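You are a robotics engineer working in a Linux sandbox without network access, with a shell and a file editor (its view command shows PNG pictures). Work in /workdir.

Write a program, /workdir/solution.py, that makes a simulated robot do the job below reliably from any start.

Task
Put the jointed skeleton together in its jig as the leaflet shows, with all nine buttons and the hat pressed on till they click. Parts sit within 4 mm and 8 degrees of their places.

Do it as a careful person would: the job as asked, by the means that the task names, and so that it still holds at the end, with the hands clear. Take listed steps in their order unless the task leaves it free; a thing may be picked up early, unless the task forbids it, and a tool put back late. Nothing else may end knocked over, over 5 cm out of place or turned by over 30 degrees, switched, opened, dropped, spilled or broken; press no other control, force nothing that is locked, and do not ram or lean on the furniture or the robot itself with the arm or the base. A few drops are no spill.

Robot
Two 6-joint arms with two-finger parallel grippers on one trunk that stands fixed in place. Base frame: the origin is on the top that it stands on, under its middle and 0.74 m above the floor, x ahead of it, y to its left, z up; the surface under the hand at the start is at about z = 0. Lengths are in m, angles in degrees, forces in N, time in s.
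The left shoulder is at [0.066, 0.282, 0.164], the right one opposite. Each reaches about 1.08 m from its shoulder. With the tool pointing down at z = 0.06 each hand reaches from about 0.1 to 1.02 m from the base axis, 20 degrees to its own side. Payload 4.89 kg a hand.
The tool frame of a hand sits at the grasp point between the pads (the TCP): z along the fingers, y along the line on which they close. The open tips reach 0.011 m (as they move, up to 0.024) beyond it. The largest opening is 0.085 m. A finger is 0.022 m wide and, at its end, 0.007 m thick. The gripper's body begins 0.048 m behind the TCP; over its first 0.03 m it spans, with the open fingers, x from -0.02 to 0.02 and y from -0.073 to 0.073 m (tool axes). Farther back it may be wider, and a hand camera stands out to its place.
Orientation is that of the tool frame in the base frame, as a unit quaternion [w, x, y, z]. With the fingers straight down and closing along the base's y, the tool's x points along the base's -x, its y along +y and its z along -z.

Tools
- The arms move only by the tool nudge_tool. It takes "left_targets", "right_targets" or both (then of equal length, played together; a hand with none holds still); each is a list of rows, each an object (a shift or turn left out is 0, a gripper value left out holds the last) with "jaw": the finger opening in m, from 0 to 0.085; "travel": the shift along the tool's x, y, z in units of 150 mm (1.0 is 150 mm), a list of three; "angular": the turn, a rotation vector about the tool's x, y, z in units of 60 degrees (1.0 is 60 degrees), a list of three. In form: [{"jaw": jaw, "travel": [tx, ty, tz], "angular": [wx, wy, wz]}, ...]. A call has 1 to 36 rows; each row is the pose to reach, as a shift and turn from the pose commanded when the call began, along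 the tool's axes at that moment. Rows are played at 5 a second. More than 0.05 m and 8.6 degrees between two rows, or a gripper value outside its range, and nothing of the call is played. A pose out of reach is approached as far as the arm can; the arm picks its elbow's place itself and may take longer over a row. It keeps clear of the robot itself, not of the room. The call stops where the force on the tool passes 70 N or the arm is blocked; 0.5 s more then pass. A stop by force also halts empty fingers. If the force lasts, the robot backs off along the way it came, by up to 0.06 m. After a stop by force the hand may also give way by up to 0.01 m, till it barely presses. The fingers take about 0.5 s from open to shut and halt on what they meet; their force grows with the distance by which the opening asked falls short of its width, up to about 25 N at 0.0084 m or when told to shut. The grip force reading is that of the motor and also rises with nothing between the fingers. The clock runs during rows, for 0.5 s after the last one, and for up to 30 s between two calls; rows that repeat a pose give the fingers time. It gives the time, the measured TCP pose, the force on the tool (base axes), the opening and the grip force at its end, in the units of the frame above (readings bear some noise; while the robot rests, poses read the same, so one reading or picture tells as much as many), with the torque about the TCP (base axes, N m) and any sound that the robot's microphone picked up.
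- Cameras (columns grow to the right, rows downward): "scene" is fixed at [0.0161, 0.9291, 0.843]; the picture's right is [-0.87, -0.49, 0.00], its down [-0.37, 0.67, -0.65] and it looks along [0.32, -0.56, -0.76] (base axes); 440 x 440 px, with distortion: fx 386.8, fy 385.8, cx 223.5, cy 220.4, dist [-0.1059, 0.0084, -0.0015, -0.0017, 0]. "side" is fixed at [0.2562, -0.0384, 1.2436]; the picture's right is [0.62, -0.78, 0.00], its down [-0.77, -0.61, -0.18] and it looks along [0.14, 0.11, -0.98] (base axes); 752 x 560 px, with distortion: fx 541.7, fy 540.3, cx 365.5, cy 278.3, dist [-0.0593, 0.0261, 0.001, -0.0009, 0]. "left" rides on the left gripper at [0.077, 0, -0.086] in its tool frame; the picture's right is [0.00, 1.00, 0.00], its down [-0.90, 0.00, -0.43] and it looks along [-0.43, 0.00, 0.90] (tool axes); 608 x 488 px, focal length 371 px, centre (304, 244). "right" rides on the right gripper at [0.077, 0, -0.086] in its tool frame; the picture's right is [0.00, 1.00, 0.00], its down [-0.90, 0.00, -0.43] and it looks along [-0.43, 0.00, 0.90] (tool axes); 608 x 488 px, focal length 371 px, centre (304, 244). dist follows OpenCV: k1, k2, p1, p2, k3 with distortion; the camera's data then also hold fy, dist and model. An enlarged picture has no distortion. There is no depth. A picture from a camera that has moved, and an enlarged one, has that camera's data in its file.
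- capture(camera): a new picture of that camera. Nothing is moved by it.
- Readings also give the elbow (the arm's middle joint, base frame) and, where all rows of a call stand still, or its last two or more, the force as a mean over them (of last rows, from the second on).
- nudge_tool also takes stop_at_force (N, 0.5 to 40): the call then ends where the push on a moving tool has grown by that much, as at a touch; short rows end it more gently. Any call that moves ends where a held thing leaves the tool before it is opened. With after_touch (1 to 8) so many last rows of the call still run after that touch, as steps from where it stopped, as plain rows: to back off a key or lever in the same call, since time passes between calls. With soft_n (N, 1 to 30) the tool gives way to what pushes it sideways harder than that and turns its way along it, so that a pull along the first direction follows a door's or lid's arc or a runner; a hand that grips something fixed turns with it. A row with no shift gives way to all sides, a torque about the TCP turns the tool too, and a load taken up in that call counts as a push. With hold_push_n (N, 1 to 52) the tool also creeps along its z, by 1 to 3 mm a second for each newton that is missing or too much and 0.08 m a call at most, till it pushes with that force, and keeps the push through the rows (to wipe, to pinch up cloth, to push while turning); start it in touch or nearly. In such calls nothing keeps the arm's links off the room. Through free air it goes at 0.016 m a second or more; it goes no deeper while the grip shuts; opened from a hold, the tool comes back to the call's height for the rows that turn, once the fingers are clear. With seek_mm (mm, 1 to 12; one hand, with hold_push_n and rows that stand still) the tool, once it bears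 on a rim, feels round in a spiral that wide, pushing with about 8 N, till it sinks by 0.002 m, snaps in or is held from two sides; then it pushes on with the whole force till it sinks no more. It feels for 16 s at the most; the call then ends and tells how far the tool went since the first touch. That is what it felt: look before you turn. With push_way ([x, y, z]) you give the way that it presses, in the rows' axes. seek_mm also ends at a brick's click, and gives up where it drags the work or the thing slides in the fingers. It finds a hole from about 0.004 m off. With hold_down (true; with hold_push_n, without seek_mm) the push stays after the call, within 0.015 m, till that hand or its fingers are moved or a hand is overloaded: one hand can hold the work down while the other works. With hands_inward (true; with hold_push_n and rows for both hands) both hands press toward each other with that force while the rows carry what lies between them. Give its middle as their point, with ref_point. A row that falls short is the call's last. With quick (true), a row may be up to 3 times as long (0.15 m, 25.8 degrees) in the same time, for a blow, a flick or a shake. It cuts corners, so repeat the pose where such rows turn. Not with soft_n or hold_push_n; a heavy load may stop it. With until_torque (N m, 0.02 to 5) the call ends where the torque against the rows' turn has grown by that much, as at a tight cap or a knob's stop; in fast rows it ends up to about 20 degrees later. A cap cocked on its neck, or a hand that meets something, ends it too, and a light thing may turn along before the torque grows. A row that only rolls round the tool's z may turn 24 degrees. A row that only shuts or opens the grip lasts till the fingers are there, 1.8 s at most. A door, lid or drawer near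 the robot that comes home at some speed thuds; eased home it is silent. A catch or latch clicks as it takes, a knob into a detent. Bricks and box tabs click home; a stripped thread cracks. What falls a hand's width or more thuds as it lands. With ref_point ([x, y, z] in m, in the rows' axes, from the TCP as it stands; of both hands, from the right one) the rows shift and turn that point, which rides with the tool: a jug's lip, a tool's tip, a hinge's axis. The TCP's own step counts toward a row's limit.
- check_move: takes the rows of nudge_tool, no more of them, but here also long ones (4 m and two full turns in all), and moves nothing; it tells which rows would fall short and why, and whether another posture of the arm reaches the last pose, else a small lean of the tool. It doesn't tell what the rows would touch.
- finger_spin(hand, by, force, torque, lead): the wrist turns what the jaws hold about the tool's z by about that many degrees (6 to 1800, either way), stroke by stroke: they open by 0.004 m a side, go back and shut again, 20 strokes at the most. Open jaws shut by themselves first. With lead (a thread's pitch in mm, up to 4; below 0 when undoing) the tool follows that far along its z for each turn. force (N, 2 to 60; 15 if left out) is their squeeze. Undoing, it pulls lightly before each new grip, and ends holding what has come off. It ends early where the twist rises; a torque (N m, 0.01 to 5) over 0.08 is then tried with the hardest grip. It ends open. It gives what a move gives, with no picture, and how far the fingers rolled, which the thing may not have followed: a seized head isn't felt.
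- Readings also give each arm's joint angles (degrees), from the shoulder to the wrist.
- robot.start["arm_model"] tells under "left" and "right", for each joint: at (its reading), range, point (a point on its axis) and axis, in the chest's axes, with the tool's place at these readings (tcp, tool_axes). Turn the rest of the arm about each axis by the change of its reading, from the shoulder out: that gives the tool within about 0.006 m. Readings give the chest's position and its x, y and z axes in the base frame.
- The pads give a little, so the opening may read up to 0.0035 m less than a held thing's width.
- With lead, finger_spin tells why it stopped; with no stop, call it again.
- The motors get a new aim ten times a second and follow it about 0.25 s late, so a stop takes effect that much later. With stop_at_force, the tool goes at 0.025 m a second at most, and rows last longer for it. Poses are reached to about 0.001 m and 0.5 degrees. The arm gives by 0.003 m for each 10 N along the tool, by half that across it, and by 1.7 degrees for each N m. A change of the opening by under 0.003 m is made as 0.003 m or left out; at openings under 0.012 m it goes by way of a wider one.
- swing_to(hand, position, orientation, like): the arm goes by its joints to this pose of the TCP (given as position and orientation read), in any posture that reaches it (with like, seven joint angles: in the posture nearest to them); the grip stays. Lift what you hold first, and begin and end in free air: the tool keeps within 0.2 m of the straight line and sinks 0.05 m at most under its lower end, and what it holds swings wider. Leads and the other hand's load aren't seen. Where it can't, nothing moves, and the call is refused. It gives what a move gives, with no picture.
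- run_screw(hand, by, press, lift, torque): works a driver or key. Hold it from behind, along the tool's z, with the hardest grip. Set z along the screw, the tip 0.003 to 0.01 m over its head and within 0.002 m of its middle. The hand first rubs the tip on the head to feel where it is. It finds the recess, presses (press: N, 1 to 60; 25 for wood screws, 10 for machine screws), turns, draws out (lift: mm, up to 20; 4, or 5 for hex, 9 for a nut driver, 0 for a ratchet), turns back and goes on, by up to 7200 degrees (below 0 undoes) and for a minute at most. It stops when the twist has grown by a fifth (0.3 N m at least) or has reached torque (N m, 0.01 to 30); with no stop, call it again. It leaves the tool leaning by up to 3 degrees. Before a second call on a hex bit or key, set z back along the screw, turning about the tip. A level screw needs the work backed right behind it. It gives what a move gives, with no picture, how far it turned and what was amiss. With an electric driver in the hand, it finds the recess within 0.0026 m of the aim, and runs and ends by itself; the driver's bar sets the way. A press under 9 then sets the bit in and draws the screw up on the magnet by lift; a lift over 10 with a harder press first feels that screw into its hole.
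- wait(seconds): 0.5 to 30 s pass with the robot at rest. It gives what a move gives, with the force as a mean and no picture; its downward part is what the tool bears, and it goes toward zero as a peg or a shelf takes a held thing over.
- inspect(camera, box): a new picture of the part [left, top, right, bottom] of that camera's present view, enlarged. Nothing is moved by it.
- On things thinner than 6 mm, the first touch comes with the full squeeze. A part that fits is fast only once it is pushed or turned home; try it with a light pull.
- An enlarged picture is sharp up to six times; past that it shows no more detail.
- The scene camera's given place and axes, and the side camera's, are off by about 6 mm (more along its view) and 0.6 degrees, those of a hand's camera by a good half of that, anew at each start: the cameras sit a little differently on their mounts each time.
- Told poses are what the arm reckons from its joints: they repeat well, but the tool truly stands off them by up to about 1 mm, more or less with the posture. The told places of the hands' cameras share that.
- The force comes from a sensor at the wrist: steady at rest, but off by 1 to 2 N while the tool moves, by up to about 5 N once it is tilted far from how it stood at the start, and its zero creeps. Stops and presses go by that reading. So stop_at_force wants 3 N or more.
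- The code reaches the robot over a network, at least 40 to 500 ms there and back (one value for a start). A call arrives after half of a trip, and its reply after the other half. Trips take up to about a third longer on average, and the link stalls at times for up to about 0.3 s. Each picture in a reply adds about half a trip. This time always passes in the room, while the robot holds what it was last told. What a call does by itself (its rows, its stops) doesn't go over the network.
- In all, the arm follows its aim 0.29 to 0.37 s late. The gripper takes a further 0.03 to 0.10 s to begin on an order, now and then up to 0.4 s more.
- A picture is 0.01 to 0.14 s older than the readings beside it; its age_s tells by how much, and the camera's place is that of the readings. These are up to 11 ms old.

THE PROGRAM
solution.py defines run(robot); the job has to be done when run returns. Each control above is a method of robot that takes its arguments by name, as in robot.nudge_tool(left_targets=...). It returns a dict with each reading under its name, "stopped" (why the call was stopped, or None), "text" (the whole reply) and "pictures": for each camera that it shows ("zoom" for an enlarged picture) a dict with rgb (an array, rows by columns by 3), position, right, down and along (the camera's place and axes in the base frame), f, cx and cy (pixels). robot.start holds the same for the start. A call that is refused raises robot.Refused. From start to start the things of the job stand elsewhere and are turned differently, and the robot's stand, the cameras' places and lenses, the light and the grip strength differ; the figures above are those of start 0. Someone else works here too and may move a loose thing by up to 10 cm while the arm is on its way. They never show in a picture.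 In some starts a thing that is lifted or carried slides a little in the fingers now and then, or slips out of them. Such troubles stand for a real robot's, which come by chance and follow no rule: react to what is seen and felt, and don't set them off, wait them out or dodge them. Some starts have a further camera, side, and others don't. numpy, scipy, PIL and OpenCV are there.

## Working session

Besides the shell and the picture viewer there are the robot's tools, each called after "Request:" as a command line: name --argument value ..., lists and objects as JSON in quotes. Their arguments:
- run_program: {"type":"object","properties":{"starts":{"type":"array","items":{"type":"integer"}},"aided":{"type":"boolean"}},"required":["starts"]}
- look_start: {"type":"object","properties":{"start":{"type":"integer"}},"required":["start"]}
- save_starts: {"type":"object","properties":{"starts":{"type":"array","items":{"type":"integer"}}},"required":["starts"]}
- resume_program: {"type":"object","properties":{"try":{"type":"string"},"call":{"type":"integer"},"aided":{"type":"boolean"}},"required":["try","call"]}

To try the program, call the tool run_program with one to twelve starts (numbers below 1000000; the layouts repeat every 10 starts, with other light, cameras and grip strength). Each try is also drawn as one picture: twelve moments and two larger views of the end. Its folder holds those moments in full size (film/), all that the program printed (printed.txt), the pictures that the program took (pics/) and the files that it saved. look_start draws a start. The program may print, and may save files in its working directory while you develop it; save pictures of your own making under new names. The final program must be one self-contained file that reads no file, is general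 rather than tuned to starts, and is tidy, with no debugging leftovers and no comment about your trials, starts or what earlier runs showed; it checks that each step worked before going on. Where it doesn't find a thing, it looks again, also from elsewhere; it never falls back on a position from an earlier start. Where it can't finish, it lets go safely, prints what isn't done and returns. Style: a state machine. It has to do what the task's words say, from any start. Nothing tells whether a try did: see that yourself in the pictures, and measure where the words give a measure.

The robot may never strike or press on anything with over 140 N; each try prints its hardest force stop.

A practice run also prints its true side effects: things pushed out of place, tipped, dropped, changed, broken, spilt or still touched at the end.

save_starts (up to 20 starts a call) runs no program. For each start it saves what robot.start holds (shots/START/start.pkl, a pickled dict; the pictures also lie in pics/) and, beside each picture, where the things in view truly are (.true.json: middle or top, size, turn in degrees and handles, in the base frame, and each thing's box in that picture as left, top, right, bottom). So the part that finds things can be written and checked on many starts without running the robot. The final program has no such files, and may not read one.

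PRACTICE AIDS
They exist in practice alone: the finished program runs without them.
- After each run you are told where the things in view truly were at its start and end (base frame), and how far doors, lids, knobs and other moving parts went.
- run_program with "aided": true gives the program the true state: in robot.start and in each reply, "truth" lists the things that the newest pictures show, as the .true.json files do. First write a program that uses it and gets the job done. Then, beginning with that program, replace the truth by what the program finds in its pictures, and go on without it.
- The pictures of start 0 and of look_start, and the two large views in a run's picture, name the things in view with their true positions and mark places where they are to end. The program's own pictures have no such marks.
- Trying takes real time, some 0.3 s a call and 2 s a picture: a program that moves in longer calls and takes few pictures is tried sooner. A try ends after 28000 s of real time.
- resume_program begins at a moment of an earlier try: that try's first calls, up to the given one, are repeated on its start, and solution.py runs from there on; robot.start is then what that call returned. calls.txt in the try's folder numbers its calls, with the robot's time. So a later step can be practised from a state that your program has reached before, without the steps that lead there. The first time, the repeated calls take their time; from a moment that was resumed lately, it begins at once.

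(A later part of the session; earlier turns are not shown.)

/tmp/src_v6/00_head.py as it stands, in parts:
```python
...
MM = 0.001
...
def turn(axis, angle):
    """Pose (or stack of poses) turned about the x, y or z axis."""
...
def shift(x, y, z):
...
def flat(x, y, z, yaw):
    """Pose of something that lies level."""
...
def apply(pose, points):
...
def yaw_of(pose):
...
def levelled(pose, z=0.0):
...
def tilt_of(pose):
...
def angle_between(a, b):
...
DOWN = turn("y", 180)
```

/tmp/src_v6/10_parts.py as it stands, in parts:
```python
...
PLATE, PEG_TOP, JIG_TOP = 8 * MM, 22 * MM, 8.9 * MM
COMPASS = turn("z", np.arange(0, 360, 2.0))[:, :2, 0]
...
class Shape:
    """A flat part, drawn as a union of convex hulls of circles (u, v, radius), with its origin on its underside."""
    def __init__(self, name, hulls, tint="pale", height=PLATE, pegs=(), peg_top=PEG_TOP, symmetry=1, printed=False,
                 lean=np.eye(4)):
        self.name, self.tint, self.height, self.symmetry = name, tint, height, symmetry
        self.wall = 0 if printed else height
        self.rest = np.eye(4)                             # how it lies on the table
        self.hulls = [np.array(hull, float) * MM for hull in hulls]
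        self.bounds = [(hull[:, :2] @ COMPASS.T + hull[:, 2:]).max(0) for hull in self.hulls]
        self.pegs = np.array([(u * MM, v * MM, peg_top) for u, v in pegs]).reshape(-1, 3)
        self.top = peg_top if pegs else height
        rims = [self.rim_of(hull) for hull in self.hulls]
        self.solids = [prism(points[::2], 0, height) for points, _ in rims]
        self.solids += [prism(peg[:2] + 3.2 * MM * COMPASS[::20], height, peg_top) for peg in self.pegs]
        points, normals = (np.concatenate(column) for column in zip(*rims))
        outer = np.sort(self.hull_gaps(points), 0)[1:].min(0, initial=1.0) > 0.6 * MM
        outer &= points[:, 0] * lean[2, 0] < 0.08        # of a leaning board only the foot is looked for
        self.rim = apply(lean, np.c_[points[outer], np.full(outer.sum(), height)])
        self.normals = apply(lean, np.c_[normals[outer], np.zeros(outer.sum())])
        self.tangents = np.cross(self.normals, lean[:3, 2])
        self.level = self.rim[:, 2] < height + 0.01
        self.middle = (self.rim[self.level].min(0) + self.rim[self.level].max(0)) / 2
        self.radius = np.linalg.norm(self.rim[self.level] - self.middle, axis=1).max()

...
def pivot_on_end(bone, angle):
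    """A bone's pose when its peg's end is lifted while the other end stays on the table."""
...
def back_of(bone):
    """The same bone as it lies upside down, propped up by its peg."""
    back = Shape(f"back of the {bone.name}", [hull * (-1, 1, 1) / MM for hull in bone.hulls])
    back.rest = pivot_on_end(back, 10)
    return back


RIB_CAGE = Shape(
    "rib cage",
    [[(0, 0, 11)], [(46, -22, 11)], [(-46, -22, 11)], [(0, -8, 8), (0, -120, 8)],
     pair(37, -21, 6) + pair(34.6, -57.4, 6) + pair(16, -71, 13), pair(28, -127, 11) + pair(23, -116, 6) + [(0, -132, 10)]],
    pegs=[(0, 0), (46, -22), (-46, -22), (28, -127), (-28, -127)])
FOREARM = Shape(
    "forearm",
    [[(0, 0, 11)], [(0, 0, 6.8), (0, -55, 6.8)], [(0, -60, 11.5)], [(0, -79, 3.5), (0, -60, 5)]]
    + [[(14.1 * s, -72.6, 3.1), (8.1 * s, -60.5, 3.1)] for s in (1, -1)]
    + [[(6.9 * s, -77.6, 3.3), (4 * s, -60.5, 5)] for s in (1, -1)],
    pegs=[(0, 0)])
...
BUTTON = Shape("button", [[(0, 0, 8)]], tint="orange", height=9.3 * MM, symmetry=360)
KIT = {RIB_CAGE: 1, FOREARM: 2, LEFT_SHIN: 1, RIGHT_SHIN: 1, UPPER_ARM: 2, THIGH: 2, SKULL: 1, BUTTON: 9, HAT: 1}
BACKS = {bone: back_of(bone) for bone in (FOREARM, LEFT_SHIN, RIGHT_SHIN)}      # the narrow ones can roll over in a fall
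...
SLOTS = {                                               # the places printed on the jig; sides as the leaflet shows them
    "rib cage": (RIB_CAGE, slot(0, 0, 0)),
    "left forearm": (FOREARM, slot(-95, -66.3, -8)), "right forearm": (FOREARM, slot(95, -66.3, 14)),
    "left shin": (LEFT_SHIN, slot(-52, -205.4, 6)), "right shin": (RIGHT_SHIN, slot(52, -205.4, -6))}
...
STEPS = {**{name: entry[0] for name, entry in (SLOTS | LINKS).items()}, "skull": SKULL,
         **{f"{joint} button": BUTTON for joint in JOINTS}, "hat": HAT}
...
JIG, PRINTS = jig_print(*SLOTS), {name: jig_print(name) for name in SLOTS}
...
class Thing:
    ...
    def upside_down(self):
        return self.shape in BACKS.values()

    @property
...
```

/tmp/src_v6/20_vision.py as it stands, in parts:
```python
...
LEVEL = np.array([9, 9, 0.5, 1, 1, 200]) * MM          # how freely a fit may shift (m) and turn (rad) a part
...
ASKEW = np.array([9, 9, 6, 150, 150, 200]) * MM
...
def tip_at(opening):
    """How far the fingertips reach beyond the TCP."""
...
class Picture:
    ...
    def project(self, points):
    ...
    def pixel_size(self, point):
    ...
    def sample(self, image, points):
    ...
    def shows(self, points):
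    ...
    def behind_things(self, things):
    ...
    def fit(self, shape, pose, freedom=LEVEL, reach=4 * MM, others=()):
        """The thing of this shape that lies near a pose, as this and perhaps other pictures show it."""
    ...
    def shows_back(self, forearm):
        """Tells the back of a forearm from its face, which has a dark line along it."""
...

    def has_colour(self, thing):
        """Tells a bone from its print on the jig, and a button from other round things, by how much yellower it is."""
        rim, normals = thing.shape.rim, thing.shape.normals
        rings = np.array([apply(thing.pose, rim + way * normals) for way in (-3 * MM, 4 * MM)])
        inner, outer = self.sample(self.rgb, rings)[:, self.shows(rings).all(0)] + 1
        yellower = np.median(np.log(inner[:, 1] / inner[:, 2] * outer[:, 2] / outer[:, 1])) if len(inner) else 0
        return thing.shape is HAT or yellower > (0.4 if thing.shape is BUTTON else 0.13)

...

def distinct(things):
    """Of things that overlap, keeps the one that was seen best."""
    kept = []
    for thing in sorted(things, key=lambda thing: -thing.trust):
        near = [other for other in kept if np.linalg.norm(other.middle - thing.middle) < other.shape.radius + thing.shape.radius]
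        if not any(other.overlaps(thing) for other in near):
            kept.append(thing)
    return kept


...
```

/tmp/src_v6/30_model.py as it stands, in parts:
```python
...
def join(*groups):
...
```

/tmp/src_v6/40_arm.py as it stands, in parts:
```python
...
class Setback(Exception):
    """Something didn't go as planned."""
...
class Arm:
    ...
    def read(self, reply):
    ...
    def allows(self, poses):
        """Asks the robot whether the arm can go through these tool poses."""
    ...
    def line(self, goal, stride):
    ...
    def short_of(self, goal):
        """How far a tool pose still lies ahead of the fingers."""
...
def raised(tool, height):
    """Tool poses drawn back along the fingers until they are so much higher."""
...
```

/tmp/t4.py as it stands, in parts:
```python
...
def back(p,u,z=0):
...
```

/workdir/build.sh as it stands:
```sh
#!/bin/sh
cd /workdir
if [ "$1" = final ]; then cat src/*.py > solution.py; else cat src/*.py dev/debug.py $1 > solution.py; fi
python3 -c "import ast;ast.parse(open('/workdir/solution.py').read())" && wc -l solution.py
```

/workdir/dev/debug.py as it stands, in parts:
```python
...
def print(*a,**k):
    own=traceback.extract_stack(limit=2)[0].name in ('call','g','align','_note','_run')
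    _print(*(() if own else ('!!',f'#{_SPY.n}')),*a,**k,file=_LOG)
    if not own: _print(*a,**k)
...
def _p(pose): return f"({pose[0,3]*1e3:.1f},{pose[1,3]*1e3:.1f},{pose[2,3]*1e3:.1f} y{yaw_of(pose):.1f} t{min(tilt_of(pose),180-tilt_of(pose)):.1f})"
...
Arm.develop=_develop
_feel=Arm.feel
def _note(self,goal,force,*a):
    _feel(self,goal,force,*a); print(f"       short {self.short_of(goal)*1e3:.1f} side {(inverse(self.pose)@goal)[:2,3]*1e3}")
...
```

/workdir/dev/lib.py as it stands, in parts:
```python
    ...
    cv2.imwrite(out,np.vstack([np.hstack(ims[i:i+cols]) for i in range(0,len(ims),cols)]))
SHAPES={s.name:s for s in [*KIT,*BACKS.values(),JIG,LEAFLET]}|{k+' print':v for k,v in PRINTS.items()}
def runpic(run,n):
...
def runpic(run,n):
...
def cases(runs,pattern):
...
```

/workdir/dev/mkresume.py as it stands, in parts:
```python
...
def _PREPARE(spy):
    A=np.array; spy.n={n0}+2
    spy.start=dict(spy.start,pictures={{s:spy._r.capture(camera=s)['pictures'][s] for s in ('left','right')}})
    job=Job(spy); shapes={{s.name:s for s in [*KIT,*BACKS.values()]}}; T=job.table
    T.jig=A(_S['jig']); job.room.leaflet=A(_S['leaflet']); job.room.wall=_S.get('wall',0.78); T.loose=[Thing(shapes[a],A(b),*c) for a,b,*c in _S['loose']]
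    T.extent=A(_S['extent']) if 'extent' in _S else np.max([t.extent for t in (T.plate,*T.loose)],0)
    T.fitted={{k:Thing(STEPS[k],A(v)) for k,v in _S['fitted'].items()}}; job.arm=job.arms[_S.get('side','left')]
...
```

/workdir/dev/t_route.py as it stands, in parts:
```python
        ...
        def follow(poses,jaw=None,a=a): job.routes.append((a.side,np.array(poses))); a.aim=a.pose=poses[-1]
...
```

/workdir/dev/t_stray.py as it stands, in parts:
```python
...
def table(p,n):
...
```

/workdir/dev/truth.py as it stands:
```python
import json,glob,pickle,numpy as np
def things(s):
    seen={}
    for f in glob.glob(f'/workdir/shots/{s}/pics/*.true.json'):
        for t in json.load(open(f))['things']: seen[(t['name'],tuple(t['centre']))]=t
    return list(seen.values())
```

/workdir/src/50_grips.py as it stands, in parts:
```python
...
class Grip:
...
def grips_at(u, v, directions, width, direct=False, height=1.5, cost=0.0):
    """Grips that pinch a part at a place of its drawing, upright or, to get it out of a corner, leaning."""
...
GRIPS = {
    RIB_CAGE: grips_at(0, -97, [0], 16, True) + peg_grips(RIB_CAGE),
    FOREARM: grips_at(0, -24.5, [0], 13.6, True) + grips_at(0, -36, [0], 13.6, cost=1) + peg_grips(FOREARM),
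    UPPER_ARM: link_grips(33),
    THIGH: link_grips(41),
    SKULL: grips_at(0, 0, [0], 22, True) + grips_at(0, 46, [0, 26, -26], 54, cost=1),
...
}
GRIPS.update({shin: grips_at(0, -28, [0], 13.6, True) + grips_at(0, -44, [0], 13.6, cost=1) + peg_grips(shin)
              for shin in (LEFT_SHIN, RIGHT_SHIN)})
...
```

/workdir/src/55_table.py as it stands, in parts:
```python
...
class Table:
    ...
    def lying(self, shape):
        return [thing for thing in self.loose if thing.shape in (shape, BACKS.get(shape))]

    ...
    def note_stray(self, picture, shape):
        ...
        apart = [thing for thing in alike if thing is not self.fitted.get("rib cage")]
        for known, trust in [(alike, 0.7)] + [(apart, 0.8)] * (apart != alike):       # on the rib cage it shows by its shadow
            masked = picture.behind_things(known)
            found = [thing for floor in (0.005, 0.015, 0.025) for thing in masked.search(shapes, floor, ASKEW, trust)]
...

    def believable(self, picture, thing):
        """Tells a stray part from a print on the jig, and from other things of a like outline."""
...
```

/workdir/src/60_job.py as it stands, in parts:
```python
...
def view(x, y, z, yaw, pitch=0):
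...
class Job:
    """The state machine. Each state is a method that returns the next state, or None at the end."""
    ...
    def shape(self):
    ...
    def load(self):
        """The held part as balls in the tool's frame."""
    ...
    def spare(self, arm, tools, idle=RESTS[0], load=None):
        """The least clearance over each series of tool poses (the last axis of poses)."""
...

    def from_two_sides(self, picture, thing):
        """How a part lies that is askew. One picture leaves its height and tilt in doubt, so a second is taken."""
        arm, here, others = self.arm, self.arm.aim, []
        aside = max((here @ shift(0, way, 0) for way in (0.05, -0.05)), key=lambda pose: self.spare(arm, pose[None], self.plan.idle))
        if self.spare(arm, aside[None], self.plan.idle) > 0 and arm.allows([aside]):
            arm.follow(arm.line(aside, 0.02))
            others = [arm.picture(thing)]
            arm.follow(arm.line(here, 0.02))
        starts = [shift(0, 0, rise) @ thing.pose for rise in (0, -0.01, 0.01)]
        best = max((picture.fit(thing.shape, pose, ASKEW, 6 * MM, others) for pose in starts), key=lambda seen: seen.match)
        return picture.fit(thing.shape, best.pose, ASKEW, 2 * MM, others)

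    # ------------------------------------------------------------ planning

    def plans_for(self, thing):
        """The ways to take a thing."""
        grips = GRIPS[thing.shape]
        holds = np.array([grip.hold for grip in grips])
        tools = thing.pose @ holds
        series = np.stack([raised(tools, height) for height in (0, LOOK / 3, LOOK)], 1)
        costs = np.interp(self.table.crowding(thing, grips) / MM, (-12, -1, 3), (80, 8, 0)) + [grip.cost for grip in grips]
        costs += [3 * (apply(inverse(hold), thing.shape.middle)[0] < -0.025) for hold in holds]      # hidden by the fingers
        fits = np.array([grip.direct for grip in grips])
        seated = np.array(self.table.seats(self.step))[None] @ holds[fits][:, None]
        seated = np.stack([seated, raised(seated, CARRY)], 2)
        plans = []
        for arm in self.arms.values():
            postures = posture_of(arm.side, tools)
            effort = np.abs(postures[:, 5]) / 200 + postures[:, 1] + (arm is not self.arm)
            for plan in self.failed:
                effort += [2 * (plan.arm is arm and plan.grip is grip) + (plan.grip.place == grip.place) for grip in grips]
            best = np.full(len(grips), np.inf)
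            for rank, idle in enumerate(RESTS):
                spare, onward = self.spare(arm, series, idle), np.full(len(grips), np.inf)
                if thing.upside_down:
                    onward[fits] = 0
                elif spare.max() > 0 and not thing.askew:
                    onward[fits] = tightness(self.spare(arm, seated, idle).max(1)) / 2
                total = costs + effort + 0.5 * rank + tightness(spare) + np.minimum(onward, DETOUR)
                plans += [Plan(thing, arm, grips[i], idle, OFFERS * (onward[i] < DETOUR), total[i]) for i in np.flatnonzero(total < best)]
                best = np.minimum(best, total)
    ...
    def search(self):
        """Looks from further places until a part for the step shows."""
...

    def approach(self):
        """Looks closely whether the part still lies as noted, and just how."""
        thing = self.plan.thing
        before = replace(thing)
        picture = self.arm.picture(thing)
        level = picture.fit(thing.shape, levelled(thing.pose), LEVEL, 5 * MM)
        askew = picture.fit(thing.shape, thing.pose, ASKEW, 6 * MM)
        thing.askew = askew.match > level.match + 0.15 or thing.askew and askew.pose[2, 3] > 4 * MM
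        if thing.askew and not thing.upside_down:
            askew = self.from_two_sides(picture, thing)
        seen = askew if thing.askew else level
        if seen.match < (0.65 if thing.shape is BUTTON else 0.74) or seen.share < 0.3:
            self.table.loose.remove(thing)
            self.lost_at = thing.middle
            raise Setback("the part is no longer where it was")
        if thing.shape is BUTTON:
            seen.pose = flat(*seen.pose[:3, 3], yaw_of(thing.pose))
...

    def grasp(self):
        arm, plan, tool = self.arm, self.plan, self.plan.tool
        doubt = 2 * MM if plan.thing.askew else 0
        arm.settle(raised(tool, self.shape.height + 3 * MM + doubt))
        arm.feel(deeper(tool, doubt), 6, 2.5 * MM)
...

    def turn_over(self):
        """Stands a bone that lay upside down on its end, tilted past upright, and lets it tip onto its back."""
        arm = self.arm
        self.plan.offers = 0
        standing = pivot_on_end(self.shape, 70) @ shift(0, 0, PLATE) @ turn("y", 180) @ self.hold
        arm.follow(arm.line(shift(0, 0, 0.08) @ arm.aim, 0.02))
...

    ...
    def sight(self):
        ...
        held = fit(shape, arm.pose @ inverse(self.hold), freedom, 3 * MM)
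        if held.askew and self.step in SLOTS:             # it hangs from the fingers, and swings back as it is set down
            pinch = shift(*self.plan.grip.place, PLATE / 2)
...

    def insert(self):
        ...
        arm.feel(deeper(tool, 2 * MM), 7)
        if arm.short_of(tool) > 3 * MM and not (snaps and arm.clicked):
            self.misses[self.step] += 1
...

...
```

View /tmp/g.png

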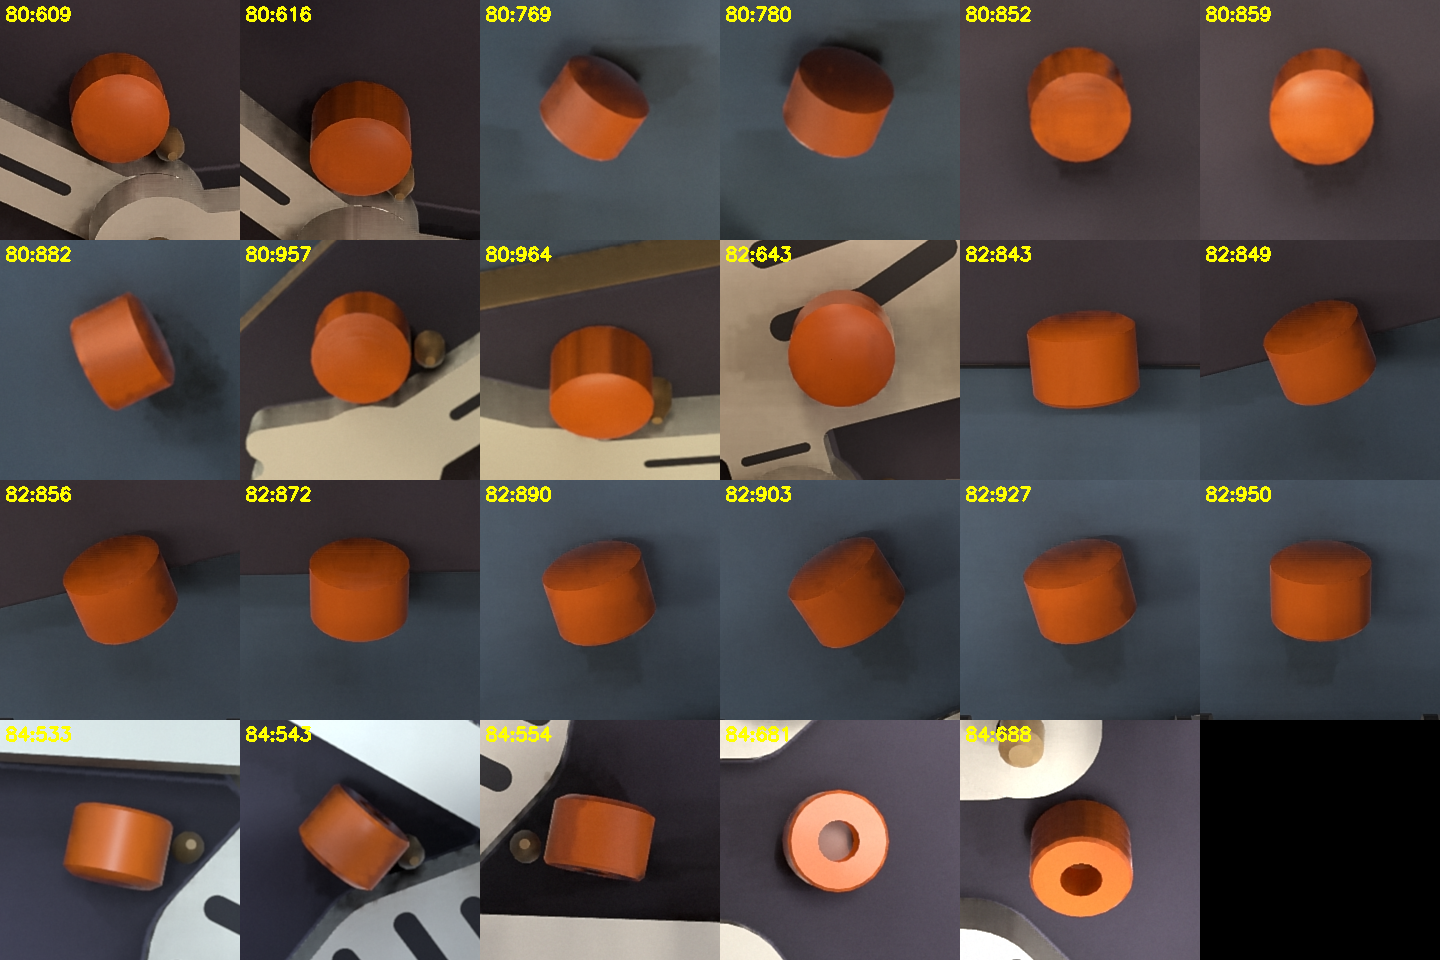

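```bash
cd /workdir; cat > /tmp/b2.py <<'E'
exec(open('/workdir/dev/lib.py').read())
np.set_printoptions(precision=2,suppress=True)
def body(dome):
    return np.concatenate([np.c_[r*MM*COMPASS[::6],np.full(30,(z-dome/2)*MM)] for r,z in ((7.3,0),(8,0.7),(8,9.3),(4.5,9.3+(dome-9.3)*0.7),(0,dome))])
def silhouette(self,point):
    redness=np.log((self.rgb[...,0]+15)/(self.rgb[...,1]+15))
    mask=cv2.morphologyEx(np.uint8((cv2.GaussianBlur(redness,(0,0),1)>0.45)&(self.hidden==0)),cv2.MORPH_OPEN,np.ones((5,5)))
    patches=[c[:,0] for c in cv2.findContours(mask,cv2.RETR_EXTERNAL,cv2.CHAIN_APPROX_NONE)[0] if len(c)>25*MM/self.pixel_size(point)]
    return min(patches,key=lambda p:np.linalg.norm(p.mean(0)-self.project(point)),default=None)
def pose(pics,guess,B):
    spans=[(silhouette(p,guess)@COMPASS.T).max(0)+0.5 for p in pics]
    A=np.diag([0,0,1e-3]); b=A@guess
    for p,s in zip(pics,spans):
        ray=p.camera[:3,:3]@np.r_[(2*s@COMPASS/len(s)-p.centre)/p.focal,1]; M=np.eye(3)-np.outer(ray,ray)/(ray@ray); A=A+M; b=b+M@p.camera[:3,3]
    mid=np.linalg.solve(A,b)
    poses=[shift(*mid)@turn('z',y)@turn('x',-t) for t in range(0,91,6) for y in range(0,360,10)]
    def err(P):
        e=np.array([(p.project(apply(P,B))@COMPASS.T).max(0)-s for p,s in zip(pics,spans)]); e=e+np.roll(e,90,1); return e
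    es=[np.std(err(P)) for P in poses]; i=np.argmin(es); return poses[i],es[i]*pics[0].pixel_size(mid)/MM,err(poses[i]).mean()*pics[0].pixel_size(mid)/MM
def hole(p,P):
    s=np.sign((p.camera[:3,3]-P[:3,3])@P[:3,2]); c=(p.camera[:3,3]-P[:3,3])@P[:3,2]/np.linalg.norm(p.camera[:3,3]-P[:3,3])
    i,o=np.log(p.sample(p.rgb[...,0],np.array([apply(P,np.c_[r*MM*COMPASS,np.full(180,s*5.5*MM)]) for r in (2,4.6)]))+10)
    return round(abs(c),2),round(float(np.percentile(abs(i-o),75)),2)
for r,ns in (('80',[609,616,769,780,852,859,882,957,964]),('82',[643,843,849,856,872,890,903,909,927,950]),('84',[533,543,554,681,688])):
    for n in ns:
        p=runpic('036_start'+r,n); al=[q['n'] for q in p.log['pics']]; pics=[p]
        if n+3 in al: pics.append(runpic('036_start'+r,n+3))
        out=''
        for dome in (11,12):
            P,e,m=pose(pics,p.fits[0].middle,body(dome)); out+=f' | {P[:3,3]*1e3} tilt {tilt_of(P):.0f} yaw {yaw_of(P):.0f} e{e:.2f} m{m:.2f}'
        print(r,n,len(pics),out,[hole(q,P) for q in pics])
E
time python3 /tmp/b2.py | sed 's/np.float64//g'
```

```text
80 609 2  | [428.55 107.12  15.67] tilt 0 yaw 0 e0.16 m-0.60 | [428.55 107.12  15.67] tilt 0 yaw 0 e0.16 m-0.65 [((0.91), 0.06), ((0.9), 0.05)]
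80 616 2  | [428.75 107.52  14.63] tilt 0 yaw 30 e0.18 m-0.68 | [428.75 107.52  14.63] tilt 0 yaw 30 e0.17 m-0.72 [((0.78), 0.02), ((0.75), 0.05)]
80 769 2  | [104.63  34.43   7.95] tilt 84 yaw 130 e0.28 m0.08 | [104.63  34.43   7.95] tilt 84 yaw 130 e0.26 m0.12 [((0.33), 0.1), ((0.45), 0.11)]
80 780 2  | [104.79  34.72   8.64] tilt 84 yaw 130 e0.31 m0.32 | [104.79  34.72   8.64] tilt 84 yaw 130 e0.31 m0.35 [((0.52), 0.12), ((0.58), 0.12)]
80 852 2  | [438.47 209.71  15.04] tilt 0 yaw 50 e0.16 m-0.56 | [438.47 209.71  15.04] tilt 0 yaw 50 e0.16 m-0.60 [((0.88), 0.06), ((0.88), 0.03)]
80 859 2  | [438.87 209.56  14.22] tilt 0 yaw 10 e0.14 m-0.63 | [438.87 209.56  14.22] tilt 0 yaw 10 e0.14 m-0.67 [((0.92), 0.05), ((0.89), 0.02)]
80 882 1  | [ 199.89 -177.25    9.27] tilt 84 yaw -30 e0.29 m0.19 | [ 199.89 -177.25    9.27] tilt 72 yaw 140 e0.32 m0.07 [((0.16), 0.06)]
80 957 2  | [225.28  81.28  14.59] tilt 6 yaw -120 e0.19 m-0.54 | [225.28  81.28  14.59] tilt 6 yaw -120 e0.19 m-0.58 [((0.87), 0.03), ((0.84), 0.04)]
80 964 2  | [224.3   81.7   14.74] tilt 0 yaw 0 e0.20 m-0.60 | [224.3   81.7   14.74] tilt 0 yaw 0 e0.20 m-0.62 [((0.65), 0.02), ((0.62), 0.02)]
82 643 2  | [330.28 164.13  23.02] tilt 0 yaw 10 e0.26 m-0.02 | [330.28 164.13  23.02] tilt 0 yaw 10 e0.26 m-0.06 [((0.96), 0.07), ((0.94), 0.04)]
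82 843 2  | [477.44 180.43  12.87] tilt 54 yaw -80 e0.34 m-0.30 | [477.44 180.43  12.87] tilt 60 yaw -80 e0.36 m-0.41 [((0.36), 0.07), ((0.26), 0.11)]
82 849 2  | [476.2  180.57  17.54] tilt 78 yaw 90 e0.30 m-0.25 | [476.2  180.57  17.54] tilt 78 yaw 90 e0.30 m-0.27 [((0.53), 0.16), ((0.58), 0.12)]
82 856 2  | [476.88 180.43  16.2 ] tilt 78 yaw 90 e0.28 m-0.37 | [476.88 180.43  16.2 ] tilt 78 yaw 90 e0.28 m-0.39 [((0.6), 0.2), ((0.65), 0.16)]
82 872 2  | [477.66 183.05  17.12] tilt 78 yaw 90 e0.17 m-0.33 | [477.66 183.05  17.12] tilt 78 yaw 90 e0.17 m-0.36 [((0.6), 0.12), ((0.58), 0.17)]
82 890 2  | [531.78 180.85   5.79] tilt 84 yaw 90 e0.24 m0.00 | [531.78 180.85   5.79] tilt 84 yaw 90 e0.26 m0.00 [((0.52), 0.14), ((0.37), 0.13)]
82 903 2  | [530.89 181.17   8.49] tilt 90 yaw -90 e0.22 m0.09 | [530.89 181.17   8.49] tilt 90 yaw -90 e0.21 m0.12 [((0.38), 0.11), ((0.25), 0.12)]
82 909 2  | [530.74 181.03   8.39] tilt 90 yaw -90 e0.24 m-0.04 | [530.74 181.03   8.39] tilt 90 yaw -90 e0.24 m-0.03 [((0.48), 0.13), ((0.46), 0.13)]
82 927 2  | [532.28 180.28   6.71] tilt 84 yaw 90 e0.23 m0.09 | [532.28 180.28   6.71] tilt 84 yaw 90 e0.24 m0.09 [((0.52), 0.14), ((0.38), 0.15)]
82 950 2  | [531.82 180.38   7.79] tilt 90 yaw -90 e0.25 m-0.08 | [531.82 180.38   7.79] tilt 90 yaw -90 e0.25 m-0.06 [((0.45), 0.1), ((0.43), 0.12)]
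84 533 2  | [292.41 140.03  18.22] tilt 78 yaw -140 e0.43 m0.68 | [292.41 140.03  18.22] tilt 84 yaw -140 e0.48 m0.60 [((0.22), 0.18), ((0.19), 0.3)]
84 543 2  | [292.28 139.19  18.48] tilt 66 yaw -150 e0.47 m0.44 | [292.28 139.19  18.48] tilt 78 yaw -150 e0.33 m0.40 [((0.08), 0.09), ((0.09), 0.23)]
84 554 2  | [293.12 138.75  16.92] tilt 84 yaw 40 e0.45 m-0.18 | [293.12 138.75  16.92] tilt 90 yaw 40 e0.52 m-0.16 [((0.1), 0.55), ((0.07), 0.23)]Traceback (most recent call last):
  File "/tmp/b2.py", line 30, in <module>
    P,e,m=pose(pics,p.fits[0].middle,body(dome)); out+=f' | {P[:3,3]*1e3} tilt {tilt_of(P):.0f} yaw {yaw_of(P):.0f} e{e:.2f} m{m:.2f}'
          ~~~~^^^^^^^^^^^^^^^^^^^^^^^^^^^^^^^^^^
  File "/tmp/b2.py", line 11, in pose
    spans=[(silhouette(p,guess)@COMPASS.T).max(0)+0.5 for p in pics]
            ~~~~~~~~~~~~~~~~~~~^~~~~~~~~~
ValueError: matmul: Input operand 0 does not have enough dimensions (has 0, gufunc core with signature (n?,k),(k,m?)->(n?,m?) requires 1)

real	0m5.410s
user	0m5.349s
sys	0m0.230s
```

```bash
cd /workdir; sed -i 's/>0.45)/>0.33)/; s/np.percentile(abs(i-o),75)/np.mean(o-i)/; s/for dome in (11,12)/for dome in (11.5,)/' /tmp/b2.py;  python3 /tmp/b2.py | sed 's/np.float64//g'
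```

```text
80 609 2  | [428.04 107.01  17.03] tilt 6 yaw 100 e0.57 m-1.20 [((0.93), -0.01), ((0.94), -0.02)]
80 616 2  | [429.08 108.33  13.96] tilt 6 yaw 0 e0.58 m-1.56 [((0.72), -0.01), ((0.71), -0.02)]
80 769 2  | [104.72  34.53   7.87] tilt 90 yaw 130 e0.25 m-0.13 [((0.42), 0.06), ((0.54), 0.05)]
80 780 2  | [104.89  34.82   8.37] tilt 90 yaw 130 e0.23 m-0.05 [((0.6), 0.04), ((0.66), 0.01)]
80 852 2  | [438.46 209.7   15.05] tilt 0 yaw 0 e0.16 m-0.88 [((0.88), -0.04), ((0.88), -0.01)]
80 859 2  | [438.92 209.54  14.09] tilt 0 yaw 50 e0.14 m-0.98 [((0.92), -0.03), ((0.89), -0.01)]
80 882 1  | [ 199.92 -177.21    9.27] tilt 72 yaw 140 e0.30 m-0.33 [((0.16), 0.01)]
80 957 2  | [225.54  81.49  14.55] tilt 18 yaw 20 e0.33 m-2.04 [((0.99), 0.01), ((0.98), -0.03)]
80 964 2  | [224.45  81.72  14.61] tilt 0 yaw 0 e0.21 m-0.94 [((0.65), -0.01), ((0.62), -0.01)]
82 643 2  | [330.31 164.04  22.9 ] tilt 6 yaw 10 e0.19 m-0.19 [((0.94), -0.01), ((0.9), -0.02)]
82 843 2  | [477.6 180.4  11.7] tilt 54 yaw -80 e0.37 m-0.59 [((0.45), -0.03), ((0.36), -0.05)]
82 849 2  | [476.22 180.57  17.42] tilt 78 yaw 90 e0.31 m-0.52 [((0.53), -0.05), ((0.58), -0.02)]
82 856 2  | [476.89 180.44  16.13] tilt 78 yaw 90 e0.28 m-0.65 [((0.6), -0.04), ((0.65), -0.04)]
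82 872 2  | [477.66 183.06  17.06] tilt 78 yaw 90 e0.17 m-0.59 [((0.6), -0.0), ((0.58), -0.05)]
82 890 2  | [532.14 180.74   4.83] tilt 84 yaw 90 e0.28 m-0.29 [((0.52), -0.01), ((0.37), -0.01)]
82 903 2  | [531.31 180.94   7.37] tilt 84 yaw 90 e0.21 m-0.12 [((0.48), -0.02), ((0.35), -0.02)]
82 909 2  | [530.68 181.04   8.28] tilt 84 yaw 90 e0.19 m-0.21 [((0.57), 0.02), ((0.54), -0.01)]
82 927 2  | [532.73 180.11   5.51] tilt 84 yaw 90 e0.25 m-0.27 [((0.52), 0.01), ((0.38), 0.0)]
82 950 2  | [531.77 180.39   7.66] tilt 84 yaw 90 e0.22 m-0.23 [((0.54), -0.02), ((0.52), 0.02)]
84 533 2  | [292.5  140.07  18.04] tilt 84 yaw -140 e0.49 m-0.00 [((0.22), -0.07), ((0.19), -0.14)]
84 543 2  | [292.45 139.42  17.85] tilt 84 yaw 40 e0.44 m0.09 [((0.27), 0.18), ((0.41), 0.19)]
84 554 2  | [293.18 138.79  16.77] tilt 84 yaw 40 e0.51 m-0.53 [((0.2), 0.0), ((0.17), -0.05)]
84 681 2  | [311.71  97.68  18.13] tilt 6 yaw 10 e1.31 m0.72 [((0.98), 0.3), ((0.91), 0.75)]
84 688 2  | [310.51  97.04  15.07] tilt 6 yaw 180 e0.22 m-0.77 [((0.85), 0.75), ((0.82), 0.95)]
```

```bash
cd /workdir; cp -r src /tmp/src_v7; python3 - <<'E'
def sub(f,a,b):
    s=open(f).read(); assert s.count(a)==1,(f,a,s.count(a)); open(f,'w').write(s.replace(a,b))
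P='src/10_parts.py'
sub(P,'''        self.rest = np.eye(4)                             # how it lies on the table
''','''        self.rest = np.eye(4)                             # how it lies on the table
        self.turned = None                                # if that's the wrong way up, the pose from which it tips right
''')
sub(P,'''    back.rest = pivot_on_end(back, 10)
''','''    back.rest = pivot_on_end(back, 10)
    back.turned = pivot_on_end(bone, 70) @ shift(0, 0, PLATE) @ turn("y", 180)
''')
sub(P,'''KIT = {RIB_CAGE''','''BUTTON_BODY = MM * np.concatenate([np.c_[radius * COMPASS[::6], np.full(30, z)]      # about its middle, the hole below
                                   for radius, z in ((7.3, -5.8), (8, -5), (8, 3.5), (4.5, 5), (0, 5.8))])
TOPPLED_BUTTON = Shape("toppled button", [[(0, 0, 8)]], tint="orange", height=16 * MM)      # its +v side is to come up
TOPPLED_BUTTON.turned = shift(0, 0, 8 * MM) @ turn("x", 80) @ shift(0, 0, -8 * MM)
KIT = {RIB_CAGE''')
sub(P,'''        return self.shape in BACKS.values()
''','''        return self.shape.turned is not None
''')
V='src/20_vision.py'
sub(V,'''    def has_colour(self, thing):''','''    def shows_hole(self, face):
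        """Tells the underside of a button from its top."""
        rings = np.array([apply(face, np.c_[radius * MM * COMPASS, np.zeros(len(COMPASS))]) for radius in (2, 4.6)])
        inner, outer = np.log(self.sample(self.rgb[..., 0], rings) + 10)
        return np.mean(outer - inner) > 0.12

    def orange_patch(self, point):
        """How far the orange patch next to a point reaches in each direction of the picture, if there is one."""
        redness = cv2.GaussianBlur(np.log((self.rgb[..., 0] + 15) / (self.rgb[..., 1] + 15)), (0, 0), 1)
        mask = cv2.morphologyEx(np.uint8((redness > 0.38) & (self.hidden == 0)), cv2.MORPH_OPEN, np.ones((5, 5)))
        rims = [rim[:, 0] for rim in cv2.findContours(mask, cv2.RETR_EXTERNAL, cv2.CHAIN_APPROX_NONE)[0]
                if 6 * MM < cv2.minEnclosingCircle(rim)[1] * self.pixel_size(point) < 14 * MM]
        rim = min(rims, key=lambda rim: np.linalg.norm(rim.mean(0) - self.project(point)), default=None)
        return None if rim is None else (rim @ COMPASS.T).max(0)

    def has_colour(self, thing):''')
sub(V,'''def distinct(things):''','''def tumbled_button(pictures, near):
    """The pose of the body of a button that lies any way up, from its silhouettes, or None. Its ends may be swapped."""
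    patches = [picture.orange_patch(near) for picture in pictures]
    if any(patch is None for patch in patches):
        return None
    weights, origins = [np.diag([0, 0, 1e-3])], [near]
    for picture, patch in zip(pictures, patches):
        ray = picture.camera[:3, :3] @ np.r_[2 * patch @ COMPASS / len(COMPASS) - picture.centre, picture.focal]
        weights.append(np.eye(3) - np.outer(ray, ray) / (ray @ ray))
        origins.append(picture.camera[:3, 3])
    middle = np.linalg.solve(sum(weights), sum(weight @ origin for weight, origin in zip(weights, origins)))

    def misfit(pose):
        body = apply(pose, BUTTON_BODY)
        errors = np.array([(picture.project(body) @ COMPASS.T).max(0) for picture in pictures]) - patches
        return np.std(errors + np.roll(errors, len(COMPASS) // 2, 1)) * pictures[0].pixel_size(middle)

    pose = min((flat(*middle, yaw) @ turn("x", tilt) for tilt in range(0, 91, 10) for yaw in range(0, 360, 10)), key=misfit)
    return pose if misfit(pose) < 1.5 * MM and 0 < middle[2] < 0.05 else None


def distinct(things):''')
G='src/50_grips.py'
sub(G,'''GRIPS.update({shin:''','''GRIPS[TOPPLED_BUTTON] = grips_at(0, 0, [0], 16, height=4) + [
    Grip(flat(0, 0, 6.5 * MM, -90) @ turn("y", -30) @ DOWN @ shift(0, 0, -tip_at(16 * MM)), (0, 0), 16 * MM, True, 0)]
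GRIPS.update({shin:''')
T='src/55_table.py'
sub(T,'''        return [thing for thing in self.loose if thing.shape in (shape, BACKS.get(shape))]''','''        shapes = (shape, TOPPLED_BUTTON if shape is BUTTON else BACKS.get(shape))
        return [thing for thing in self.loose if thing.shape in shapes]''')
J='src/60_job.py'
s=open(J).read()
a=s.index('    def from_two_sides'); b=s.index('    # ------------------------------------------------------------ planning')
s=s[:a]+'''    def from_two_sides(self, picture, thing):
        """One picture leaves the height and tilt of a part in doubt. This adds a second, if there is room for it."""
        arm, here = self.arm, self.arm.aim
        aside = max((here @ shift(0, way, 0) for way in (0.05, -0.05)), key=lambda pose: self.spare(arm, pose[None], self.plan.idle))
        if self.spare(arm, aside[None], self.plan.idle) < 0 or not arm.allows([aside]):
            return [picture]
        arm.follow(arm.line(aside, 0.02))
        other = arm.picture(thing)
        arm.follow(arm.line(here, 0.02))
        return [picture, other]

    def examine(self, picture, thing):
        """A bone or the hat as a close picture shows it, or None if it isn't there."""
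        seen = level = picture.fit(thing.shape, levelled(thing.pose), LEVEL, 5 * MM)
        askew = picture.fit(thing.shape, thing.pose, ASKEW, 6 * MM)
        if askew.match > level.match + 0.15 or thing.askew and askew.pose[2, 3] > 4 * MM:
            if not thing.upside_down:
                others = self.from_two_sides(picture, thing)[1:]
                fits = [picture.fit(thing.shape, shift(0, 0, rise) @ thing.pose, ASKEW, 6 * MM, others) for rise in (0, -0.01, 0.01)]
                askew = picture.fit(thing.shape, max(fits, key=lambda fit: fit.match).pose, ASKEW, 2 * MM, others)
            seen = askew
        if seen.match < 0.74 or seen.share < 0.3:
            return None
        if self.shape is FOREARM:
            level.shape = askew.shape = BACKS[FOREARM] if picture.shows_back(seen) else FOREARM
        return replace(askew, askew=True) if seen is askew or seen.upside_down else replace(level, pose=levelled(level.pose))

    def examine_button(self, picture, thing):
        """A button as a close picture shows it, or None if it isn't there."""
        yaw = yaw_of(thing.pose)
        level = picture.fit(BUTTON, levelled(thing.pose), LEVEL, 5 * MM)
        if level.match > 0.9 and not picture.shows_hole(level.pose @ shift(0, 0, 11 * MM)):
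            return Thing(BUTTON, flat(*level.pose[:2, 3], 0, yaw))
        others = [other for other in (*self.table.loose, *self.table.fitted.values()) if other is not thing and other.shape.tint != "pale"]
        body = tumbled_button([view.behind_things(others) for view in self.from_two_sides(picture, thing)], thing.middle)
        if body is None:
            return None
        (x, y, z), top = body[:3, 3], body[:3, 2]
        facing = top @ picture.camera[:3, 2]
        if abs(facing) > 0.35:
            top = top * np.sign(facing) * (1 if picture.shows_hole(body @ shift(0, 0, -5.5 * MM * np.sign(facing))) else -1)
        elif top @ (thing.pose[:3, 1] + 2 * thing.pose[:3, 2]) < 0:
            top = -top
        if top[2] > 0.75:
            return Thing(BUTTON, flat(x, y, z - 6 * MM, yaw), askew=z > 9 * MM or top[2] < 0.95)
        if top[2] > -0.75:
            yaw = np.degrees(np.arctan2(top[1], top[0])) - 90
        elif not thing.upside_down:
            yaw = yaw_of(self.arm.aim) - 90
        return Thing(TOPPLED_BUTTON, flat(x, y, max(z - 8 * MM, 0), yaw), askew=True)

'''+s[b:]
a=s.index('    def approach(self)'); b=s.index('    def grasp(self)')
s=s[:a]+'''    def approach(self):
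        """Looks closely whether the part still lies as noted, and just how."""
        noted = self.plan.thing
        examine = self.examine_button if self.shape is BUTTON else self.examine
        seen = examine(self.arm.picture(noted), noted)
        self.table.loose.remove(noted)
        if seen is None:
            self.lost_at = noted.middle
            raise Setback("the part is no longer where it was")
        self.table.loose.append(seen)
        self.plan.thing = seen
        as_planned = (seen.shape, seen.askew) == (noted.shape, noted.askew) and angle_between(seen.pose, noted.pose) < 25
        as_planned &= seen.upside_down or abs(seen.middle - noted.middle)[2] < 3 * MM
        return self.grasp if as_planned and self.arm.allows(self.plan.descent) else self.choose

'''+s[b:]
open(J,'w').write(s)
sub(J,'raised(tool, self.shape.height + 3 * MM + doubt)','raised(tool, plan.thing.shape.height + 3 * MM + doubt)')
sub(J,'''        """Stands a bone that lay upside down on its end, tilted past upright, and lets it tip onto its back."""''','''        """Turns a part that lay the wrong way up, sets it on the table and lets it tip the rest of the way."""''')
sub(J,'standing = pivot_on_end(self.shape, 70) @ shift(0, 0, PLATE) @ turn("y", 180) @ self.hold','standing = self.plan.thing.shape.turned @ self.hold')
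sub(J,'if held.askew and self.step in SLOTS:             #','if tilt_of(held.pose) > 6 and self.step in SLOTS:  #')
sub(J,'if arm.short_of(tool) > 3 * MM and not (snaps','if arm.short_of(tool) > (4.5 if self.step in SLOTS else 3) * MM and not (snaps')
E
python3 - <<'E'
exec(open('/workdir/dev/t_stray.py').read().split("if __name__")[0])
np.set_printoptions(precision=2,suppress=True)
for g in GRIPS[TOPPLED_BUTTON][-1:]+[g for g in GRIPS[BACKS[FOREARM]] if g.direct][:1]: print(g.hold, (TOPPLED_BUTTON.turned@g.hold)[:3,:3])
vals=[]
for run,n,l in cases([f'038_start{s}' for s in (89,90,91,92,93,94,95,96,97,98,99,103)]+[f'032_start{s}' for s in range(70,80)],'approach/button'):
    p=runpic(run,n)
    if p.fits[0].match<0.9: continue
    face=p.fits[0].pose@shift(0,0,11*MM)
    rings = np.array([apply(face, np.c_[radius * MM * COMPASS, np.zeros(len(COMPASS))]) for radius in (2, 4.6)])
    i,o=np.log(p.sample(p.rgb[..., 0], rings) + 10); vals.append(np.mean(o-i))
print(len(vals),np.sort(vals)[-12:])
E
```

```text
[[-0.    1.    0.   -0.  ]
 [ 0.87  0.   -0.5   0.01]
 [-0.5   0.   -0.87  0.03]
 [ 0.    0.    0.    1.  ]] [[-0.    1.    0.  ]
 [ 0.64  0.    0.77]
 [ 0.77  0.   -0.64]]
[[-0.    1.    0.   -0.  ]
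 [ 0.71  0.   -0.71 -0.01]
 [-0.71  0.   -0.71  0.03]
 [ 0.    0.    0.    1.  ]] [[-0.    1.    0.  ]
 [ 0.82  0.    0.57]
 [ 0.57  0.   -0.82]]
442 [0.02 0.02 0.03 0.03 0.03 0.03 0.03 0.03 0.06 0.06 0.08 0.08]
```

```bash
cd /workdir; python3 - <<'E'
def sub(f,a,b):
    s=open(f).read(); assert s.count(a)==1,(f,a,s.count(a)); open(f,'w').write(s.replace(a,b))
sub('src/20_vision.py','outer - inner) > 0.12','outer - inner) > 0.14')
sub('src/60_job.py','''        facing = top @ picture.camera[:3, 2]
''','''        facing = top @ (body - picture.camera)[:3, 3] / np.linalg.norm((body - picture.camera)[:3, 3])
''')
E
cat > /tmp/b3.py <<'E'
exec(open('/workdir/dev/t_stray.py').read().split("if __name__")[0])
np.set_printoptions(precision=0,suppress=True)
for r,lo,hi,at in (('80',759,790,(104.7,34.5,8)),('80',883,900,(200,-177,8)),('82',828,860,(476.5,180.5,17)),('82',891,950,(531.5,180.7,8)),('84',523,583,(292.4,139.5,17))):
    run='036_start'+r; L=pickle.load(open(f'/workdir/runs/{run}/log.pkl','rb')); at=np.array(at)*MM; out=[]
    for e in L['pics']:
        if lo<e['n']<hi and e['opening']>0.08:
            p=runpic(run,e['n'])
            if not p.shows(at[None,None]).all(): continue
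            T,q=table(p,e['n']); q=q.behind_things([t for t in T.fitted.values() if t.shape is BUTTON])
            found=[t for fl in (0.005,0.015,0.025) for t in q.search([BUTTON],fl,ASKEW,0.2)]
            good=[t for t in found if np.linalg.norm(q.project(t.middle)-q.project(at))*q.pixel_size(at)<8*MM]
            bad=[t for t in found if t not in good and T.believable(q,t) and all(np.linalg.norm(q.project(t.middle)-q.project(o.middle))*q.pixel_size(at)>12*MM for o in T.loose)]
            out.append(f"{e['n']}:{max([t.trust for t in good if T.believable(q,t)],default=0):.2f}/{max([t.trust for t in bad],default=0):.2f}")
    print(r,' '.join(out),flush=True)
E
python3 /tmp/b3.py
```

```text
80 763:0.80/0.00 776:0.78/0.00
80 889:0.84/0.00 899:0.66/0.00
82 846:0.96/0.00
82 893:0.82/0.00 906:0.78/0.00 930:0.88/0.00 940:0.86/0.00
84 527:0.72/0.00 530:0.72/0.00 540:0.86/0.00 579:0.94/0.00
```

```bash
cd /workdir; python3 - <<'E'
def sub(f,a,b):
    s=open(f).read(); assert s.count(a)==1,(f,a,s.count(a)); open(f,'w').write(s.replace(a,b))
sub('src/55_table.py','''        for known, trust in [(alike, 0.7)] + [(apart, 0.8)] * (apart != alike):       # on the rib cage it shows by its shadow
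''','''        passes = [(alike, 0.55 if shape is BUTTON else 0.7)]
        for known, trust in passes + [(apart, 0.8)] * (apart != alike):               # on the rib cage it shows by its shadow
''')
sub('dev/lib.py','[*KIT,*BACKS.values(),JIG','[*KIT,*BACKS.values(),TOPPLED_BUTTON,JIG')
sub('dev/mkresume.py','[*KIT,*BACKS.values()]','[*KIT,*BACKS.values(),TOPPLED_BUTTON]')
sub('dev/debug.py',"_feel=Arm.feel\n","""_eb=Job.examine_button
def _examine_button(self,picture,thing):
    r=_eb(self,picture,thing)
    if r is None or r.askew or thing.askew: print(f"    pic#{_N[0]} BUTTON ->",r and (r.shape.name,_p(r.pose),r.askew))
    return r
Job.examine_button=_examine_button
_feel=Arm.feel
""")
sub('dev/debug.py',"('call','g','align','_note','_run')","('call','g','align','_note','_run','_examine_button')")
E
grep "neck button" runs/038_start98/log.txt | head -2
```

```text
[614.1s @331 759s] neck button: right at (421.7,-454.1,0.0 y0.0 t0.0) offers=3 lean=0 w=16 idle=60.0 cost=0.4
```

```bash
cd /workdir; python3 dev/mkresume.py 038_start98 331; cat >> /tmp/resume.py <<'E'
def _EXTRA(job):
    for k in list(STEPS)[13:]: del STEPS[k]
    job.measured=True
    eb=job.examine_button; turn_over=job.turn_over; want={'neck button':1,'left shoulder button':2,'right shoulder button':1}; done=Counter()
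    def examine(picture,thing):
        r=eb(picture,thing)
        if r is None or done[job.step]>=want[job.step]: return r
        if r.shape is BUTTON: return Thing(TOPPLED_BUTTON,flat(*r.pose[:2,3],0,yaw_of(thing.pose)),askew=True)
        return replace(r,pose=r.pose@turn('z',180)) if angle_between(r.pose,thing.pose)>90 or not thing.upside_down else r
    def turned():
        done[job.step]+=1; return turn_over()
    job.examine_button=examine; job.turn_over=turned
    return job.choose
E
./build.sh /tmp/resume.py
```

```text
1707 solution.py
```

Request:
resume_program --try "038_start98" --call 331

```text
start 98: the program ran to its end; ended at 909 s after 176 calls; force stops 0; side effects: none; picture: runs/039_start98/film.png
truly, at the start (base frame, m): rib cage middle [0.362, 0.426, 0.011], turned -91.0 degrees; forearm bone middle [0.49, 0.635, 0.011], turned 93.0 degrees; shin bone middle [0.218, 0.523, 0.011], turned -50.0 degrees; forearm bone middle [0.118, -0.099, 0.011], turned -65.0 degrees; shin bone middle [0.276, -0.395, 0.011], turned 57.0 degrees; skull middle [0.447, -0.163, 0.007], turned -29.0 degrees; upper arm bone middle [0.645, 0.468, 0.004], turned 47.0 degrees; thigh bone middle [0.486, 0.342, 0.004], turned 13.0 degrees; upper arm bone middle [0.503, -0.297, 0.004], turned -67.0 degrees; thigh bone middle [0.612, -0.432, 0.004], turned -129.0 degrees; orange button middle [0.506, 0.196, 0.006], turned -67.0 degrees; orange button middle [0.163, 0.383, 0.006], turned 88.0 degrees; orange button middle [0.309, 0.554, 0.006], turned 3.0 degrees; orange button middle [0.517, 0.423, 0.006], turned 39.0 degrees; orange button middle [0.645, -0.319, 0.006], turned -82.0 degrees; orange button middle [0.516, 0.0, 0.006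], turned -122.0 degrees
truly, at the end (base frame, m): rib cage middle [0.344, 0.128, 0.02], turned 0.0 degrees; forearm bone middle [0.449, 0.093, 0.02], turned 14.0 degrees; shin bone middle [0.287, -0.046, 0.02], turned 6.0 degrees; forearm bone middle [0.245, 0.092, 0.02], turned -7.0 degrees; shin bone middle [0.403, -0.046, 0.02], turned -6.0 degrees; skull middle [0.345, 0.226, 0.024], turned 0.0 degrees; upper arm bone middle [0.274, 0.15, 0.021], turned -48.0 degrees; thigh bone middle [0.305, 0.027, 0.021], turned -16.0 degrees; upper arm bone middle [0.415, 0.149, 0.021], turned 49.0 degrees; thigh bone middle [0.384, 0.027, 0.021], turned -162.0 degrees; orange button middle [0.298, 0.171, 0.031], turned -71.0 degrees; orange button middle [0.163, 0.383, 0.006], turned 88.0 degrees; orange button middle [0.39, 0.171, 0.031], turned -60.0 degrees; orange button middle [0.517, 0.423, 0.006], turned 39.0 degrees; orange button middle [0.652, -0.358, 0.006], turned -82.0 degrees; orange button middle [0.531, 0.032, 0.006], turned -32.0 degrees
The skeleton is put together.
```

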